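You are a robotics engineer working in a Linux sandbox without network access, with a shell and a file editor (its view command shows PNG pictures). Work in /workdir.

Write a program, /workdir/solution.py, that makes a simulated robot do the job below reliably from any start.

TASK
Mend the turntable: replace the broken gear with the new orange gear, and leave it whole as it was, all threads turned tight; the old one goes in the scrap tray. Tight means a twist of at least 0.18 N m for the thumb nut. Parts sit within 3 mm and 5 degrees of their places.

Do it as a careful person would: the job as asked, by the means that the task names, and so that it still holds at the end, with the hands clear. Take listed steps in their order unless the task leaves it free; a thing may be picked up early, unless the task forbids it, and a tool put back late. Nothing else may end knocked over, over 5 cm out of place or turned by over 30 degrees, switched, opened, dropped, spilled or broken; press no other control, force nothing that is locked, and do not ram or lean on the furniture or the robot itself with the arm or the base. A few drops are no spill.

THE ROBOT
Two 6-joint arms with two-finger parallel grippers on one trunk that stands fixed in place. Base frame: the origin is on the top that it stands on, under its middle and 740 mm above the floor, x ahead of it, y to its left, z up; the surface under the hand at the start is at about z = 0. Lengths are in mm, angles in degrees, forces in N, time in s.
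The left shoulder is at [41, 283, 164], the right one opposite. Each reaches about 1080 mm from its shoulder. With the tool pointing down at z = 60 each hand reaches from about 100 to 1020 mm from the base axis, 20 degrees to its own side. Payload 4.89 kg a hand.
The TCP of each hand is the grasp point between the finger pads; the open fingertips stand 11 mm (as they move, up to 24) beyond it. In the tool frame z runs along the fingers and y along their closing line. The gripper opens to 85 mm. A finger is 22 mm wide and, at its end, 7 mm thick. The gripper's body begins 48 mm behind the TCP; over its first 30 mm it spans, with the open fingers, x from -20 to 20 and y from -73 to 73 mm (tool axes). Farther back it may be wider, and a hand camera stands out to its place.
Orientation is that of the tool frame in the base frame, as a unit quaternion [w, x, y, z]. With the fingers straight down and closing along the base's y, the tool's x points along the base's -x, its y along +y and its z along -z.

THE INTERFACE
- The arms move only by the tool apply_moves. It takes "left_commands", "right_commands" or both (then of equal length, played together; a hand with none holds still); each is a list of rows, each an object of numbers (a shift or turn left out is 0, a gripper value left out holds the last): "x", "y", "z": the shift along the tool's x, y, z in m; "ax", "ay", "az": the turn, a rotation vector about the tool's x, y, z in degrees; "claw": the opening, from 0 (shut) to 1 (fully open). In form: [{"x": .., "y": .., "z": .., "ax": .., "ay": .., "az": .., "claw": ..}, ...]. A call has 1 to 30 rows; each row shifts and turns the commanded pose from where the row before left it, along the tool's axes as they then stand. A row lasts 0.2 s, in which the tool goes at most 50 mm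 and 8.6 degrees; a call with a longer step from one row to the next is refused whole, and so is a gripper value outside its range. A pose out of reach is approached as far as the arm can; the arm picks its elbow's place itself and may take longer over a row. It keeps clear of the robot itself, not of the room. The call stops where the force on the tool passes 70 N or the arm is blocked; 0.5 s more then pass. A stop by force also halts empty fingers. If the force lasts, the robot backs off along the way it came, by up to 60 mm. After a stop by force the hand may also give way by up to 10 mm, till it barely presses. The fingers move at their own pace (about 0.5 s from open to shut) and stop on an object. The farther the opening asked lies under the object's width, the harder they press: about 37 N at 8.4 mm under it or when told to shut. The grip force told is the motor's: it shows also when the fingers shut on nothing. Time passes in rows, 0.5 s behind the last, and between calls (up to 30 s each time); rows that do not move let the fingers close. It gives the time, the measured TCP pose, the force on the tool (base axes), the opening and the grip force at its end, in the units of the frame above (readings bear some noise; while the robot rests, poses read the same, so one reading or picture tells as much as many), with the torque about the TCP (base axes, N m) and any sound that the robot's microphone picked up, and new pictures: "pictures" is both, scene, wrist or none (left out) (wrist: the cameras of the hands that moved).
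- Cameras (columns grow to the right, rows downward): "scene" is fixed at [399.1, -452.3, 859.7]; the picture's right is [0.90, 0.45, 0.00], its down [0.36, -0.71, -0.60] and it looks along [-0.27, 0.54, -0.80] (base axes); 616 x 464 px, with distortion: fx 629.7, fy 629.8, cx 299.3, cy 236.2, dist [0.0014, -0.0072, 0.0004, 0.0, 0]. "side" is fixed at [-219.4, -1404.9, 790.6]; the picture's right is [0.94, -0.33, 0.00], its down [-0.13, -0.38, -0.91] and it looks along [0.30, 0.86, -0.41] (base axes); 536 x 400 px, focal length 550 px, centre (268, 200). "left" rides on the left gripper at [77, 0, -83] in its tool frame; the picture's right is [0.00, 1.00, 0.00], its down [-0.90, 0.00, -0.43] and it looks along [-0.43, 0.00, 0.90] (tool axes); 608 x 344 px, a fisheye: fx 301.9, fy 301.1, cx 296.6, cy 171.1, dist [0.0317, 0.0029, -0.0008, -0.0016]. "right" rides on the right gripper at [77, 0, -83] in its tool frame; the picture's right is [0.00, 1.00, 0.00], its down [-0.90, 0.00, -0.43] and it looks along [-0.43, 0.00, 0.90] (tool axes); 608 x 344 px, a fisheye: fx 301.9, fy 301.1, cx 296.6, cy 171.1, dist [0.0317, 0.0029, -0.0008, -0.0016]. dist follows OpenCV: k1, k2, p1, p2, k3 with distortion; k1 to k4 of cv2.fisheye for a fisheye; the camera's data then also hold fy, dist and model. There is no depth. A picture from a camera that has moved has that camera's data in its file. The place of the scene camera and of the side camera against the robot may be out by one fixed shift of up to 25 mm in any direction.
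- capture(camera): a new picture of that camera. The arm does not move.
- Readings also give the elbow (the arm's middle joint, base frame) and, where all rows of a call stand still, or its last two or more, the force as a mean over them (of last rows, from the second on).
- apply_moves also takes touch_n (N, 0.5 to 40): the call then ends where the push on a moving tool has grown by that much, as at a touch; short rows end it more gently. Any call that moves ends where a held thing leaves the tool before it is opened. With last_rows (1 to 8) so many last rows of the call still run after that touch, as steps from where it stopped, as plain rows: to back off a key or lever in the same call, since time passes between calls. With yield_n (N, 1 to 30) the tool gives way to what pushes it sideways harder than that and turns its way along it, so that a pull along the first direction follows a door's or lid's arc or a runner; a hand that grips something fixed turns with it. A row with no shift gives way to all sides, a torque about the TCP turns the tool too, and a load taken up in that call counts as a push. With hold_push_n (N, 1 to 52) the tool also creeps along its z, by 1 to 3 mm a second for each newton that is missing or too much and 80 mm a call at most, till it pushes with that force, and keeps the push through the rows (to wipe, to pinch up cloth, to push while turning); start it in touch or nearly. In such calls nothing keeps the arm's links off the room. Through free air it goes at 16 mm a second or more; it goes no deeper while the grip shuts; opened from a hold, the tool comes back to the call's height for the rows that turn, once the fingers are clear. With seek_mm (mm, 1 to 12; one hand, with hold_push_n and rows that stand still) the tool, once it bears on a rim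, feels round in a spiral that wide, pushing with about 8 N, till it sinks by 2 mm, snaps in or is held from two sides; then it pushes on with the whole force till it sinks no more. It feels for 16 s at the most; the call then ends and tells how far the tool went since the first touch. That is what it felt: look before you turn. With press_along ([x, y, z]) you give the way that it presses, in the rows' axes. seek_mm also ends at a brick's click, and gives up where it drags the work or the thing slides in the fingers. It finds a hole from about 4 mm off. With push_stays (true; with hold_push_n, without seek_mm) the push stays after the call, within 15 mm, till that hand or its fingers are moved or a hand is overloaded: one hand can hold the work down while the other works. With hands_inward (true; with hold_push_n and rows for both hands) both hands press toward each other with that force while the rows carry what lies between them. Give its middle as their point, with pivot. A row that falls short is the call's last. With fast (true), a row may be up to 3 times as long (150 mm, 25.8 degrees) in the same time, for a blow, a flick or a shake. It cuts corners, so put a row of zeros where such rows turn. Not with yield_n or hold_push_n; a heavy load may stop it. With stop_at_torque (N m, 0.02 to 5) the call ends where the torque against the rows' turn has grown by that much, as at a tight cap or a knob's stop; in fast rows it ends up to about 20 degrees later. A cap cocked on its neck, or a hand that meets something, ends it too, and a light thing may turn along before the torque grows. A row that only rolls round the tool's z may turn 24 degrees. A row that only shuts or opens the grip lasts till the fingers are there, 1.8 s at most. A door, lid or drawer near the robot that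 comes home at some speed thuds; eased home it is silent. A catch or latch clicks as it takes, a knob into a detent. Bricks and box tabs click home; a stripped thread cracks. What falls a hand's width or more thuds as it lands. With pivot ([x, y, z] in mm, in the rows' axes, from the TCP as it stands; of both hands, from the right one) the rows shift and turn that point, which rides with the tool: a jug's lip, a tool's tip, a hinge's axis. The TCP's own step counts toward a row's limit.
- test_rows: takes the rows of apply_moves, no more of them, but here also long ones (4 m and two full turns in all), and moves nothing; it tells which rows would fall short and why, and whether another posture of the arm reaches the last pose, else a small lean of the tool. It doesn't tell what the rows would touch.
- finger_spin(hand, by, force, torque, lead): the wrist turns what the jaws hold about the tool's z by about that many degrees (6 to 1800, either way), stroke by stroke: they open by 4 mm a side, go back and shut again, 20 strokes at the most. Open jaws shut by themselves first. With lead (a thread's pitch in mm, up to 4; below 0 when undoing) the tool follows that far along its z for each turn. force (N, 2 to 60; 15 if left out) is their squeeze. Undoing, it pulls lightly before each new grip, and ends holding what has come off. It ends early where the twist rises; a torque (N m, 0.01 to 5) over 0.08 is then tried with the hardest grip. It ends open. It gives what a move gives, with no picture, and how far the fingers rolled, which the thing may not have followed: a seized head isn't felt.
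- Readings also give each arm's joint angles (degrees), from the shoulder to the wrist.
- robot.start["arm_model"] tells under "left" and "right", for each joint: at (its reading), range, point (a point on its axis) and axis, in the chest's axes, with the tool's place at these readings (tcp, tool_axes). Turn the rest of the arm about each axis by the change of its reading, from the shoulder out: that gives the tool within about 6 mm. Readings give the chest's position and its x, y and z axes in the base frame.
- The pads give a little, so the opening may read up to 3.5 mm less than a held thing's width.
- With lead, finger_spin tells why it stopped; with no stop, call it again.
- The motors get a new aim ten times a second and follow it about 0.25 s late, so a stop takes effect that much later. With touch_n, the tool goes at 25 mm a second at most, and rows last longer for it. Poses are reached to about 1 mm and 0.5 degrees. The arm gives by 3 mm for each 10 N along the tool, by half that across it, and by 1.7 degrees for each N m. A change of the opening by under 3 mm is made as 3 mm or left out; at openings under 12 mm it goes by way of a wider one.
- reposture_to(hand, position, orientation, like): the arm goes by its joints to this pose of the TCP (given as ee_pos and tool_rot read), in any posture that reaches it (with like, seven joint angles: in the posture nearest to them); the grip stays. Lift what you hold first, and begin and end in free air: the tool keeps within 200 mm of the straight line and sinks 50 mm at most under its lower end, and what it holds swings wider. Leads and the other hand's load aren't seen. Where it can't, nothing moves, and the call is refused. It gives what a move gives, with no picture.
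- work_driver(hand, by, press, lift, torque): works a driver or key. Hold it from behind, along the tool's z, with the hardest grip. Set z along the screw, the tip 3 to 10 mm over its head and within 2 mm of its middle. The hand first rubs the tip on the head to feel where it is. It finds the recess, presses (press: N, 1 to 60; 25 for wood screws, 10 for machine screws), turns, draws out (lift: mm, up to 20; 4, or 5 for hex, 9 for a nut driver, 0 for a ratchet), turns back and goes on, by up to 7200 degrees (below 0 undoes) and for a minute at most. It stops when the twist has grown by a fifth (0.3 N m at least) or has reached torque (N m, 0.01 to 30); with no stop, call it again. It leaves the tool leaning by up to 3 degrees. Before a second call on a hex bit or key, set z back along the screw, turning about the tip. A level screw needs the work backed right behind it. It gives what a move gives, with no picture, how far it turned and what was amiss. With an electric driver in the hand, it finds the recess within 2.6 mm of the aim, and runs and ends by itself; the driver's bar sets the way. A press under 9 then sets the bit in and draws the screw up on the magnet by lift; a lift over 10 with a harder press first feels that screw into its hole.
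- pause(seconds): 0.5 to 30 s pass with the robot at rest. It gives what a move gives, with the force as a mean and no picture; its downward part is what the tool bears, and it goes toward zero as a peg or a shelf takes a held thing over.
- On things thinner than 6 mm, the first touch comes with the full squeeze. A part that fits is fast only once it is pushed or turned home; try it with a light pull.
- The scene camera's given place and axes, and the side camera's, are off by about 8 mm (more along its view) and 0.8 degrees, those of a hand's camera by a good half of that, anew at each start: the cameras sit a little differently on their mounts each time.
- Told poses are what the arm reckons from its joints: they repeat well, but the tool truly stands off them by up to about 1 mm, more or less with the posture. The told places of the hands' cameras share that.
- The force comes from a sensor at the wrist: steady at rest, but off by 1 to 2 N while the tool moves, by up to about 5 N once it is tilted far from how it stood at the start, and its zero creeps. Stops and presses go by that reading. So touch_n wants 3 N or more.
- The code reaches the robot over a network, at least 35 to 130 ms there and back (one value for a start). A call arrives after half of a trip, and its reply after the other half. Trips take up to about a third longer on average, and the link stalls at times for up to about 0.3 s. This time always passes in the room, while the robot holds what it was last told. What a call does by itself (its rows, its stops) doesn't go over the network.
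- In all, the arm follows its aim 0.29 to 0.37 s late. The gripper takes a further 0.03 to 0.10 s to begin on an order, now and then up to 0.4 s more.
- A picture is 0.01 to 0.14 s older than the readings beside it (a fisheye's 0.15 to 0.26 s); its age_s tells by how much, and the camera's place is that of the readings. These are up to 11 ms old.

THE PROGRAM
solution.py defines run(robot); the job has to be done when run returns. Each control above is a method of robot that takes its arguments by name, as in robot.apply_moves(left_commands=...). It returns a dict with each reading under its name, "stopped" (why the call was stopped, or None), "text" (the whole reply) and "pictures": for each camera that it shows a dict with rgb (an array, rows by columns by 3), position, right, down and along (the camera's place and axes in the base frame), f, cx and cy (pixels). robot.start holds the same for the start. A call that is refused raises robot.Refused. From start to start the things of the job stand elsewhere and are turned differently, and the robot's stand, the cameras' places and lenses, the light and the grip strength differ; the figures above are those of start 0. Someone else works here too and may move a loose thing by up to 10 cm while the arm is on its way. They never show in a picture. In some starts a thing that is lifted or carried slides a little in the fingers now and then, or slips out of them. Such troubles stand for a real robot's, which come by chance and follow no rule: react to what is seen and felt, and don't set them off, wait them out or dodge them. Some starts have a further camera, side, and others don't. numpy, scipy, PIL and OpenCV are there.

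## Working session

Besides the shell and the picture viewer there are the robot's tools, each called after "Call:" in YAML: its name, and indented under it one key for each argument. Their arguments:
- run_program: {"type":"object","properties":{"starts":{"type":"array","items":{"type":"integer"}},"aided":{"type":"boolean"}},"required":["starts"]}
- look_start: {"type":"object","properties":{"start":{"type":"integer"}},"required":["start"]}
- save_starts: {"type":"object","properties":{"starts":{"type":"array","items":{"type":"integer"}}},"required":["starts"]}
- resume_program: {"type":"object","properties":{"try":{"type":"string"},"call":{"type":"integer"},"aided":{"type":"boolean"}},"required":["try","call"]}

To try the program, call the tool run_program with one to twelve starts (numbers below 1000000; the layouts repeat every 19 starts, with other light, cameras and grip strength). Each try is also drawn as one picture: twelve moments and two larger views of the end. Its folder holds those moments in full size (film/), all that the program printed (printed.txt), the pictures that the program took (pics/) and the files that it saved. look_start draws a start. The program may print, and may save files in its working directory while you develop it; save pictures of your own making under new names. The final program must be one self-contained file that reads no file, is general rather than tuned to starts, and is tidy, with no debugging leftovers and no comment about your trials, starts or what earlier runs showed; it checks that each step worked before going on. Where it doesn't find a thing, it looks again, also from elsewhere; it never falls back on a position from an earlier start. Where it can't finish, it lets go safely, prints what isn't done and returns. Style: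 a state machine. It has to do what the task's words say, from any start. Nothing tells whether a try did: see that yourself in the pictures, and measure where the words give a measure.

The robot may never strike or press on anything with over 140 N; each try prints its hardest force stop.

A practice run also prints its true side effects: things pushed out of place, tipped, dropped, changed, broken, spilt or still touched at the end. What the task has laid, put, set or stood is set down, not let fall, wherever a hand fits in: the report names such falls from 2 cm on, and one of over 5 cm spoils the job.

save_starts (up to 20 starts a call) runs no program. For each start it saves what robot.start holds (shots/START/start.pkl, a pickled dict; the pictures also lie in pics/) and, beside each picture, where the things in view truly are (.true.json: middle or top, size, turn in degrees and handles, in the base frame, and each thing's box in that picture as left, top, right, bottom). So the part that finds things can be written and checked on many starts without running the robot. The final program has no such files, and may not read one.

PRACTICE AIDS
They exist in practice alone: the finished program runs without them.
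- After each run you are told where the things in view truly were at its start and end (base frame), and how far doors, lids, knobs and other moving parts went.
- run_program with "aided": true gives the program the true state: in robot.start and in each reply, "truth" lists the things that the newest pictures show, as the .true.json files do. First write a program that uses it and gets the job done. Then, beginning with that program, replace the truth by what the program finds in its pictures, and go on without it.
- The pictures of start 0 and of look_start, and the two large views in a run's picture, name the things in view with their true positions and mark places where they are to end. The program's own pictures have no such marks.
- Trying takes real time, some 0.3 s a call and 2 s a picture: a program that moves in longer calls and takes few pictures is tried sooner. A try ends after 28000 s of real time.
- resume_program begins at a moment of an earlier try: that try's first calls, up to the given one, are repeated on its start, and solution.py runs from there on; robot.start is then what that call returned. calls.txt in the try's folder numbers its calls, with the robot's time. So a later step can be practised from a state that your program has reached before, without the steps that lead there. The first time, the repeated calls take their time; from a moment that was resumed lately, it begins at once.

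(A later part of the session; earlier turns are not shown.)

Call:
run_program:
  starts: [19,20,21,22,23,24,25,26,27,28,29,30]
  aided: true

```text
start 19: the program ran to its end; ended at 1098 s after 517 calls; force stops 0; side effects: none; picture: runs/014_start19/film.png
truly, at the start (base frame, mm): teal gear middle [220.0, 40.0, 85.0], turned -90.0 degrees; orange gear middle [257.0, 164.0, 13.0], turned -169.0 degrees; blue bridge middle [220.0, 0.0, 82.0], turned -90.0 degrees; dotted platter middle [220.0, 40.0, 120.0], turned -90.0 degrees; thumb nut middle [220.0, -90.0, 94.0], turned -90.0 degrees; broken gear middle [220.0, -7.0, 63.0], turned -90.0 degrees; scrap tray top [150.0, -212.0, 4.0], turned -98.0 degrees; leaflet middle [525.0, -102.0, 133.0], turned -77.0 degrees; filament spool middle [570.0, 560.0, 32.0], turned -90.0 degrees; stepper motor middle [600.0, -580.0, 31.0], turned -75.0 degrees
truly, at the end (base frame, mm): teal gear middle [220.0, 39.0, 85.0], turned -90.0 degrees; orange gear middle [221.0, -8.0, 63.0], turned 168.0 degrees; blue bridge middle [220.0, -2.0, 81.0], turned -90.0 degrees; dotted platter middle [220.0, 39.0, 120.0], turned -89.0 degrees; thumb nut middle [221.0, -91.0, 94.0], turned -39.0 degrees; broken gear middle [150.0, -214.0, 17.0], turned -157.0 degrees; scrap tray top [150.0, -215.0, 4.0], turned -100.0 degrees; turntable housing middle [221.0, -1.0, 49.0], turned -90.0 degrees; scrap tray middle [150.0, -215.0, 11.0], turned -100.0 degrees; leaflet middle [534.0, -109.0, 133.0], turned -79.0 degrees
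take off the far nut: the far nut slipped from the fingers
scrap the broken gear: the broken gear slipped from the fingers
scrap the broken gear: the broken gear met something on its way down

start 20: the program ran to its end; ended at 1026 s after 492 calls; force stops 0; side effects: none; picture: runs/014_start20/film.png
truly, at the start (base frame, mm): teal gear middle [270.0, 90.0, 85.0], turned -90.0 degrees; orange gear middle [167.0, 192.0, 13.0], turned 16.0 degrees; blue bridge middle [270.0, 50.0, 82.0], turned -90.0 degrees; dotted platter middle [270.0, 90.0, 120.0], turned -90.0 degrees; thumb nut middle [270.0, 140.0, 94.0], turned -90.0 degrees; thumb nut middle [270.0, -40.0, 94.0], turned -90.0 degrees; broken gear middle [270.0, 43.0, 63.0], turned -90.0 degrees; scrap tray top [281.0, -199.0, 4.0], turned -108.0 degrees; leaflet middle [565.0, 105.0, 133.0], turned -80.0 degrees; filament spool middle [620.0, 610.0, 32.0], turned -90.0 degrees; scrap tray middle [281.0, -199.0, 11.0], turned -108.0 degrees; turntable housing middle [270.0, 50.0, 49.0], turned -90.0 degrees
truly, at the end (base frame, mm): teal gear middle [270.0, 89.0, 85.0], turned -90.0 degrees; orange gear middle [270.0, 42.0, 63.0], turned 12.0 degrees; blue bridge middle [271.0, 49.0, 81.0], turned -90.0 degrees; dotted platter middle [270.0, 89.0, 120.0], turned -90.0 degrees; thumb nut middle [270.0, 139.0, 94.0], turned 38.0 degrees; thumb nut middle [270.0, -41.0, 94.0], turned 114.0 degrees; broken gear middle [282.0, -202.0, 17.0], turned -90.0 degrees; scrap tray top [281.0, -199.0, 4.0], turned -108.0 degrees; turntable housing middle [270.0, 49.0, 49.0], turned -90.0 degrees; leaflet middle [565.0, 105.0, 133.0], turned -80.0 degrees; scrap tray middle [281.0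, -199.0, 11.0], turned -108.0 degrees
take off the near nut: the near nut slipped from the fingers
take off the bridge: the bridge slipped from the fingers
fit the new gear: the new gear slipped from the fingers

start 21: the program ran to its end; ended at 1197 s after 595 calls; force stops 0; side effects: none; picture: runs/014_start21/film.png
truly, at the start (base frame, mm): teal gear middle [220.0, 240.0, 85.0], turned -90.0 degrees; orange gear middle [410.0, 268.0, 13.0], turned 159.0 degrees; blue bridge middle [220.0, 200.0, 82.0], turned -90.0 degrees; dotted platter middle [220.0, 240.0, 120.0], turned -90.0 degrees; thumb nut middle [220.0, 110.0, 94.0], turned -90.0 degrees; broken gear middle [220.0, 193.0, 63.0], turned -90.0 degrees; scrap tray top [306.0, -93.0, 4.0], turned -92.0 degrees; leaflet middle [563.0, 110.0, 133.0], turned -91.0 degrees; scrap tray middle [306.0, -93.0, 11.0], turned -92.0 degrees; turntable housing middle [220.0, 200.0, 49.0], turned -90.0 degrees
truly, at the end (base frame, mm): teal gear middle [220.0, 240.0, 85.0], turned -90.0 degrees; orange gear middle [220.0, 192.0, 63.0], turned -14.0 degrees; blue bridge middle [219.0, 199.0, 81.0], turned -90.0 degrees; dotted platter middle [220.0, 239.0, 120.0], turned -90.0 degrees; thumb nut middle [219.0, 109.0, 94.0], turned 25.0 degrees; broken gear middle [306.0, -96.0, 17.0], turned -91.0 degrees; scrap tray top [306.0, -94.0, 4.0], turned -93.0 degrees; turntable housing middle [220.0, 199.0, 49.0], turned -90.0 degrees; leaflet middle [563.0, 110.0, 133.0], turned -91.0 degrees
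scrap the broken gear: the broken gear slipped from the fingers
fit the new gear: the new gear slipped from the fingers
fit the bridge: the bridge slipped from the fingers
fit the near nut: the near nut slipped from the fingers

start 22: the program ran to its end; ended at 1097 s after 539 calls; force stops 0; side effects: none; picture: runs/014_start22/film.png
truly, at the start (base frame, mm): teal gear middle [220.0, 190.0, 85.0], turned -90.0 degrees; orange gear middle [259.0, 347.0, 13.0], turned -142.0 degrees; blue bridge middle [220.0, 150.0, 82.0], turned -90.0 degrees; dotted platter middle [220.0, 190.0, 120.0], turned -90.0 degrees; thumb nut middle [220.0, 240.0, 94.0], turned -90.0 degrees; thumb nut middle [220.0, 60.0, 94.0], turned -90.0 degrees; broken gear middle [220.0, 143.0, 63.0], turned -90.0 degrees; scrap tray top [277.0, -88.0, 4.0], turned -110.0 degrees; filament spool middle [570.0, 710.0, 32.0], turned -90.0 degrees; leaflet middle [483.0, 257.0, 133.0], turned -91.0 degrees; scrap tray middle [277.0, -88.0, 11.0], turned -110.0 degrees; turntable housing middle [220.0, 150.0, 49.0], turned -90.0 degrees
truly, at the end (base frame, mm): teal gear middle [219.0, 190.0, 85.0], turned -90.0 degrees; orange gear middle [220.0, 143.0, 63.0], turned -141.0 degrees; blue bridge middle [220.0, 149.0, 81.0], turned -90.0 degrees; dotted platter middle [219.0, 189.0, 120.0], turned -90.0 degrees; thumb nut middle [219.0, 240.0, 94.0], turned -162.0 degrees; thumb nut middle [220.0, 60.0, 94.0], turned -55.0 degrees; broken gear middle [277.0, -88.0, 17.0], turned -157.0 degrees; scrap tray top [277.0, -88.0, 4.0], turned -110.0 degrees; turntable housing middle [220.0, 150.0, 49.0], turned -90.0 degrees; leaflet middle [483.0, 257.0, 133.0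], turned -91.0 degrees; scrap tray middle [277.0, -88.0, 11.0], turned -110.0 degrees
take off the far nut: the far nut slipped from the fingers
take off the bridge: the bridge slipped from the fingers
scrap the broken gear: the broken gear slipped from the fingers
scrap the broken gear: the fingers missed the broken gear
fit the bridge: the bridge slipped from the fingers

start 23: the program ran to its end; ended at 1134 s after 535 calls; force stops 0; side effects: none; picture: runs/014_start23/film.png
truly, at the start (base frame, mm): teal gear middle [270.0, 190.0, 85.0], turned -90.0 degrees; orange gear middle [130.0, 304.0, 13.0], turned -179.0 degrees; blue bridge middle [270.0, 150.0, 82.0], turned -90.0 degrees; dotted platter middle [270.0, 190.0, 120.0], turned -90.0 degrees; thumb nut middle [270.0, 240.0, 94.0], turned -90.0 degrees; thumb nut middle [270.0, 60.0, 94.0], turned -90.0 degrees; broken gear middle [270.0, 143.0, 63.0], turned -90.0 degrees; scrap tray top [354.0, -194.0, 4.0], turned -74.0 degrees; leaflet middle [523.0, 206.0, 133.0], turned -91.0 degrees; filament spool middle [620.0, 710.0, 32.0], turned -90.0 degrees; scrap tray middle [354.0, -194.0, 11.0], turned -74.0 degrees; turntable housing middle [270.0, 150.0, 49.0], turned -90.0 degrees
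truly, at the end (base frame, mm): teal gear middle [269.0, 190.0, 85.0], turned -91.0 degrees; orange gear middle [270.0, 143.0, 63.0], turned 169.0 degrees; blue bridge middle [270.0, 150.0, 81.0], turned -90.0 degrees; dotted platter middle [269.0, 190.0, 120.0], turned -90.0 degrees; thumb nut middle [269.0, 240.0, 94.0], turned -105.0 degrees; thumb nut middle [269.0, 60.0, 94.0], turned 124.0 degrees; broken gear middle [354.0, -194.0, 17.0], turned -134.0 degrees; scrap tray top [354.0, -194.0, 4.0], turned -74.0 degrees; turntable housing middle [269.0, 150.0, 49.0], turned -90.0 degrees; leaflet middle [523.0, 206.0, 133.0], turned -91.0 degrees
take off the platter: the platter slipped from the fingers
scrap the broken gear: the broken gear slipped from the fingers
fit the near nut: the near nut slipped from the fingers

start 24: the program ran to its end; ended at 481 s after 220 calls; force stops 0; side effects: tt worn was dropped, not set down; picture: runs/014_start24/film.png
truly, at the start (base frame, mm): teal gear middle [220.0, 40.0, 85.0], turned -90.0 degrees; orange gear middle [293.0, 187.0, 13.0], turned -90.0 degrees; blue bridge middle [220.0, 0.0, 82.0], turned -90.0 degrees; dotted platter middle [220.0, 40.0, 120.0], turned -90.0 degrees; thumb nut middle [220.0, 90.0, 94.0], turned -90.0 degrees; thumb nut middle [220.0, -90.0, 94.0], turned -90.0 degrees; broken gear middle [220.0, -7.0, 63.0], turned -90.0 degrees; scrap tray top [166.0, -210.0, 4.0], turned -103.0 degrees; leaflet middle [496.0, -22.0, 133.0], turned -76.0 degrees; stepper motor middle [600.0, -580.0, 31.0], turned -75.0 degrees; filament spool middle [570.0, 560.0, 32.0], turned -90.0 degrees; turntable housing middle [220.0, 0.0, 49.0], turned -90.0 degrees
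truly, at the end (base frame, mm): teal gear middle [219.0, 39.0, 85.0], turned -90.0 degrees; orange gear middle [293.0, 187.0, 13.0], turned -90.0 degrees; blue bridge middle [228.0, 247.0, 5.0], turned -90.0 degrees; dotted platter middle [324.0, -220.0, 13.0], turned -90.0 degrees; thumb nut middle [168.0, 176.0, 8.0], turned -113.0 degrees; thumb nut middle [347.0, -88.0, 8.0], turned -158.0 degrees; broken gear middle [137.0, 135.0, 13.0], turned 19.0 degrees; scrap tray top [166.0, -210.0, 4.0], turned -103.0 degrees; turntable housing middle [220.0, -1.0, 49.0], turned -90.0 degrees; scrap tray middle [166.0, -210.0, 11.0], turned -103.0 degrees
scrap the broken gear: the broken gear slipped from the fingers
scrap the broken gear: the fingers missed the broken gear
scrap the broken gear: the right hand did not get to [ 59.  76. 200.]
scrap the broken gear: the right hand did not get to [142. -54. 200.]
scrap the broken gear: the right hand did not get to [142. -54. 200.]
scrap the broken gear: the right hand did not get to [142. -54. 200.]
scrap the broken gear: the right hand did not get to [142. -54. 200.]
scrap the broken gear: the right hand did not get to [142. -54. 200.]
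not done: scrap the broken gear, fit the new gear, fit the bridge, fit the far nut, fit the near nut, fit the platter

start 25: the program ran to its end; ended at 842 s after 408 calls; force stops 0; side effects: none; picture: runs/014_start25/film.png
truly, at the start (base frame, mm): teal gear middle [320.0, 90.0, 85.0], turned -90.0 degrees; orange gear middle [441.0, 109.0, 13.0], turned 62.0 degrees; blue bridge middle [320.0, 50.0, 82.0], turned -90.0 degrees; dotted platter middle [320.0, 90.0, 120.0], turned -90.0 degrees; thumb nut middle [320.0, 140.0, 94.0], turned -90.0 degrees; thumb nut middle [320.0, -40.0, 94.0], turned -90.0 degrees; broken gear middle [320.0, 43.0, 63.0], turned -90.0 degrees; scrap tray top [378.0, -149.0, 4.0], turned -166.0 degrees; leaflet middle [648.0, 30.0, 133.0], turned -106.0 degrees; filament spool middle [670.0, 610.0, 32.0], turned -90.0 degrees; stepper motor middle [700.0, -530.0, 31.0], turned -75.0 degrees; scrap tray middle [378.0, -149.0, 11.0], turned -166.0 degrees
truly, at the end (base frame, mm): teal gear middle [320.0, 90.0, 85.0], turned -89.0 degrees; orange gear middle [320.0, 43.0, 63.0], turned -14.0 degrees; blue bridge middle [182.0, 21.0, 5.0], turned -112.0 degrees; dotted platter middle [312.0, 272.0, 13.0], turned -90.0 degrees; thumb nut middle [188.0, 116.0, 8.0], turned -90.0 degrees; thumb nut middle [161.0, 51.0, 8.0], turned 1.0 degrees; broken gear middle [379.0, -151.0, 17.0], turned -90.0 degrees; scrap tray top [378.0, -149.0, 4.0], turned -166.0 degrees; turntable housing middle [320.0, 49.0, 49.0], turned -90.0 degrees; scrap tray middle [378.0, -149.0, 11.0], turned -166.0 degrees
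take off the near nut: the near nut slipped from the fingers
take off the bridge: the bridge slipped from the fingers
fit the new gear: the new gear slipped from the fingers
fit the bridge: the fingers met something beside the bridge
fit the bridge: the fingers met something beside the bridge
fit the bridge: the fingers met something beside the bridge
fit the bridge: the fingers met something beside the bridge
fit the bridge: the fingers met something beside the bridge
fit the bridge: the fingers met something beside the bridge
fit the bridge: the fingers met something beside the bridge
fit the bridge: the fingers met something beside the bridge
not done: fit the bridge, fit the far nut, fit the near nut, fit the platter

start 26: the program ran to its end; ended at 1045 s after 523 calls; force stops 0; side effects: none; picture: runs/014_start26/film.png
truly, at the start (base frame, mm): teal gear middle [270.0, 190.0, 85.0], turned -90.0 degrees; orange gear middle [315.0, 364.0, 13.0], turned -131.0 degrees; blue bridge middle [270.0, 150.0, 82.0], turned -90.0 degrees; dotted platter middle [270.0, 190.0, 120.0], turned -90.0 degrees; thumb nut middle [270.0, 240.0, 94.0], turned -90.0 degrees; thumb nut middle [270.0, 60.0, 94.0], turned -90.0 degrees; broken gear middle [270.0, 143.0, 63.0], turned -90.0 degrees; scrap tray top [417.0, -167.0, 4.0], turned -113.0 degrees; scrap tray middle [417.0, -167.0, 11.0], turned -113.0 degrees; leaflet middle [593.0, 205.0, 133.0], turned -108.0 degrees; turntable housing middle [270.0, 150.0, 49.0], turned -90.0 degrees; filament spool middle [620.0, 710.0, 32.0], turned -90.0 degrees
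truly, at the end (base frame, mm): teal gear middle [271.0, 189.0, 85.0], turned -90.0 degrees; orange gear middle [271.0, 142.0, 63.0], turned -142.0 degrees; blue bridge middle [271.0, 149.0, 81.0], turned -91.0 degrees; dotted platter middle [271.0, 189.0, 120.0], turned -90.0 degrees; thumb nut middle [272.0, 239.0, 94.0], turned 37.0 degrees; thumb nut middle [270.0, 59.0, 94.0], turned 4.0 degrees; broken gear middle [419.0, -168.0, 17.0], turned -47.0 degrees; scrap tray top [418.0, -167.0, 4.0], turned -113.0 degrees; turntable housing middle [271.0, 149.0, 49.0], turned -91.0 degrees; leaflet middle [593.0, 205.0, 133.0], turned -108.0 degrees
take off the bridge: the bridge slipped from the fingers
scrap the broken gear: the broken gear slipped from the fingers
fit the new gear: the new gear slipped from the fingers

start 27: the program ran to its end; ended at 1052 s after 520 calls; force stops 0; side effects: none; picture: runs/014_start27/film.png
truly, at the start (base frame, mm): teal gear middle [320.0, 90.0, 85.0], turned -90.0 degrees; orange gear middle [539.0, 299.0, 13.0], turned -60.0 degrees; blue bridge middle [320.0, 50.0, 82.0], turned -90.0 degrees; dotted platter middle [320.0, 90.0, 120.0], turned -90.0 degrees; thumb nut middle [320.0, -40.0, 94.0], turned -90.0 degrees; broken gear middle [320.0, 43.0, 63.0], turned -90.0 degrees; scrap tray top [366.0, -142.0, 4.0], turned -62.0 degrees; leaflet middle [674.0, -56.0, 133.0], turned -92.0 degrees; scrap tray middle [366.0, -142.0, 11.0], turned -62.0 degrees; filament spool middle [670.0, 610.0, 32.0], turned -90.0 degrees; turntable housing middle [320.0, 50.0, 49.0], turned -90.0 degrees
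truly, at the end (base frame, mm): teal gear middle [318.0, 88.0, 85.0], turned -85.0 degrees; orange gear middle [317.0, 42.0, 63.0], turned -172.0 degrees; blue bridge middle [317.0, 49.0, 82.0], turned -91.0 degrees; dotted platter middle [311.0, 272.0, 13.0], turned -90.0 degrees; thumb nut middle [286.0, 117.0, 62.0], turned 17.0 degrees; thumb nut middle [188.0, 3.0, 8.0], turned -114.0 degrees; broken gear middle [364.0, -143.0, 17.0], turned -150.0 degrees; scrap tray top [365.0, -142.0, 4.0], turned -55.0 degrees; turntable housing middle [317.0, 48.0, 49.0], turned -91.0 degrees; scrap tray middle [365.0, -142.0, 11.0], turned -55.0 degrees
take off the near nut: the near nut slipped from the fingers
take off the bridge: the bridge slipped from the fingers
scrap the broken gear: the broken gear slipped from the fingers
fit the bridge: the bridge slipped from the fingers
fit the far nut: the far nut slipped from the fingers
fit the far nut: the fingers met something beside the far nut
fit the far nut: the fingers met something beside the far nut
fit the far nut: the fingers met something beside the far nut
fit the far nut: the fingers met something beside the far nut
fit the far nut: the fingers met something beside the far nut
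fit the far nut: the fingers met something beside the far nut
fit the far nut: the fingers met something beside the far nut
not done: fit the far nut, fit the near nut, fit the platter

start 28: the program ran to its end; ended at 1037 s after 513 calls; force stops 0; side effects: none; picture: runs/014_start28/film.png
truly, at the start (base frame, mm): teal gear middle [220.0, 90.0, 85.0], turned -90.0 degrees; orange gear middle [272.0, 286.0, 13.0], turned 53.0 degrees; blue bridge middle [220.0, 50.0, 82.0], turned -90.0 degrees; dotted platter middle [220.0, 90.0, 120.0], turned -90.0 degrees; thumb nut middle [220.0, 140.0, 94.0], turned -90.0 degrees; thumb nut middle [220.0, -40.0, 94.0], turned -90.0 degrees; broken gear middle [220.0, 43.0, 63.0], turned -90.0 degrees; scrap tray top [341.0, -241.0, 4.0], turned -117.0 degrees; leaflet middle [502.0, 70.0, 133.0], turned -87.0 degrees; scrap tray middle [341.0, -241.0, 11.0], turned -117.0 degrees
truly, at the end (base frame, mm): teal gear middle [220.0, 89.0, 85.0], turned -90.0 degrees; orange gear middle [220.0, 42.0, 63.0], turned 65.0 degrees; blue bridge middle [219.0, 48.0, 82.0], turned -90.0 degrees; dotted platter middle [216.0, -148.0, 13.0], turned -90.0 degrees; thumb nut middle [220.0, 139.0, 94.0], turned -88.0 degrees; thumb nut middle [280.0, 14.0, 12.0], turned -97.0 degrees; broken gear middle [341.0, -240.0, 17.0], turned -175.0 degrees; scrap tray top [341.0, -241.0, 4.0], turned -117.0 degrees; turntable housing middle [220.0, 49.0, 49.0], turned -90.0 degrees; leaflet middle [502.0, 70.0, 133.0], turned -87.0 degrees; scrap tray middle [341.0, -241.0, 11.0], turned -117.0 degrees
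take off the far nut: the far nut slipped from the fingers
scrap the broken gear: the broken gear slipped from the fingers
fit the bridge: the bridge slipped from the fingers
fit the near nut: the near nut slipped from the fingers
fit the near nut: the fingers met something beside the near nut
fit the near nut: the fingers met something beside the near nut
fit the near nut: the fingers met something beside the near nut
fit the near nut: the fingers met something beside the near nut
fit the near nut: the fingers met something beside the near nut
fit the near nut: the fingers met something beside the near nut
fit the near nut: the fingers met something beside the near nut
not done: fit the near nut, fit the platter

start 29: the program ran to its end; ended at 1129 s after 548 calls; force stops 0; side effects: none; picture: runs/014_start29/film.png
truly, at the start (base frame, mm): teal gear middle [320.0, 240.0, 85.0], turned -90.0 degrees; orange gear middle [265.0, 393.0, 13.0], turned -126.0 degrees; blue bridge middle [320.0, 200.0, 82.0], turned -90.0 degrees; dotted platter middle [320.0, 240.0, 120.0], turned -90.0 degrees; thumb nut middle [320.0, 290.0, 94.0], turned -90.0 degrees; thumb nut middle [320.0, 110.0, 94.0], turned -90.0 degrees; broken gear middle [320.0, 193.0, 63.0], turned -90.0 degrees; scrap tray top [478.0, -87.0, 4.0], turned -69.0 degrees; turntable housing middle [320.0, 200.0, 49.0], turned -90.0 degrees; leaflet middle [583.0, 228.0, 133.0], turned -71.0 degrees; scrap tray middle [478.0, -87.0, 11.0], turned -69.0 degrees; filament spool middle [670.0, 760.0, 32.0], turned -90.0 degrees
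truly, at the end (base frame, mm): teal gear middle [319.0, 239.0, 85.0], turned -93.0 degrees; orange gear middle [319.0, 192.0, 63.0], turned -114.0 degrees; blue bridge middle [319.0, 198.0, 81.0], turned -90.0 degrees; dotted platter middle [319.0, 239.0, 120.0], turned -30.0 degrees; thumb nut middle [319.0, 289.0, 94.0], turned 24.0 degrees; thumb nut middle [319.0, 109.0, 94.0], turned -23.0 degrees; broken gear middle [479.0, -86.0, 17.0], turned -90.0 degrees; scrap tray top [478.0, -87.0, 4.0], turned -69.0 degrees; turntable housing middle [319.0, 199.0, 49.0], turned -90.0 degrees; leaflet middle [583.0, 228.0, 133.0], turned -71.0 degrees
fit the bridge: the bridge slipped from the fingers
fit the platter: the platter slipped from the fingers
fit the platter: the platter does not go home

start 30: the program ran to its end; ended at 851 s after 406 calls; force stops 0; side effects: none; picture: runs/014_start30/film.png
truly, at the start (base frame, mm): teal gear middle [320.0, 140.0, 85.0], turned -90.0 degrees; orange gear middle [262.0, 266.0, 13.0], turned 3.0 degrees; blue bridge middle [320.0, 100.0, 82.0], turned -90.0 degrees; dotted platter middle [320.0, 140.0, 120.0], turned -90.0 degrees; thumb nut middle [320.0, 190.0, 94.0], turned -90.0 degrees; thumb nut middle [320.0, 10.0, 94.0], turned -90.0 degrees; broken gear middle [320.0, 93.0, 63.0], turned -90.0 degrees; scrap tray top [278.0, -107.0, 4.0], turned -65.0 degrees; leaflet middle [637.0, -21.0, 133.0], turned -98.0 degrees; filament spool middle [670.0, 660.0, 32.0], turned -90.0 degrees; turntable housing middle [320.0, 100.0, 49.0], turned -90.0 degrees; scrap tray middle [278.0, -107.0, 11.0], turned -65.0 degrees
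truly, at the end (base frame, mm): teal gear middle [320.0, 139.0, 85.0], turned -90.0 degrees; orange gear middle [320.0, 93.0, 63.0], turned 14.0 degrees; blue bridge middle [320.0, 99.0, 81.0], turned -89.0 degrees; dotted platter middle [320.0, 139.0, 120.0], turned -89.0 degrees; thumb nut middle [320.0, 189.0, 94.0], turned -23.0 degrees; thumb nut middle [320.0, 9.0, 94.0], turned -40.0 degrees; broken gear middle [283.0, -83.0, 17.0], turned -91.0 degrees; scrap tray top [278.0, -107.0, 4.0], turned -65.0 degrees; turntable housing middle [320.0, 99.0, 49.0], turned -90.0 degrees; scrap tray middle [278.0, -107.0, 11.0], turned -65.0 degrees; leaflet middle [637.0, -21.0, 133.0], turned -98.0 degrees
scrap the broken gear: the broken gear slipped from the fingers
```

```bash
cd /workdir/dev; ls; wc -l p*.py
```

```text
build.py
c2.py
c3.py
c4.py
c5.py
c6.py
cal0.py
cal1.py
e1.py
e2.py
e3.py
e4.py
e5.py
ed.py
g1.py
g2.py
gauge.pkl
hooks.py
inh.py
lib0.py
lib1.py
lint.py
mkset.py
mont.py
old_p2.py
old_p3.py
p1_vision.py
p2_arm.py
p3_job.py
rv.py
s1.py
s2.py
s3.py
s4.py
s5.py
s6.py
s7.py
set_011.pkl
set_012.pkl
sv.py
t.py
t1.py
t2.py
tv.py
vis0.py
x1.py
xdrop.py
  661 p1_vision.py
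  300 p2_arm.py
  840 p3_job.py
 1801 total
```

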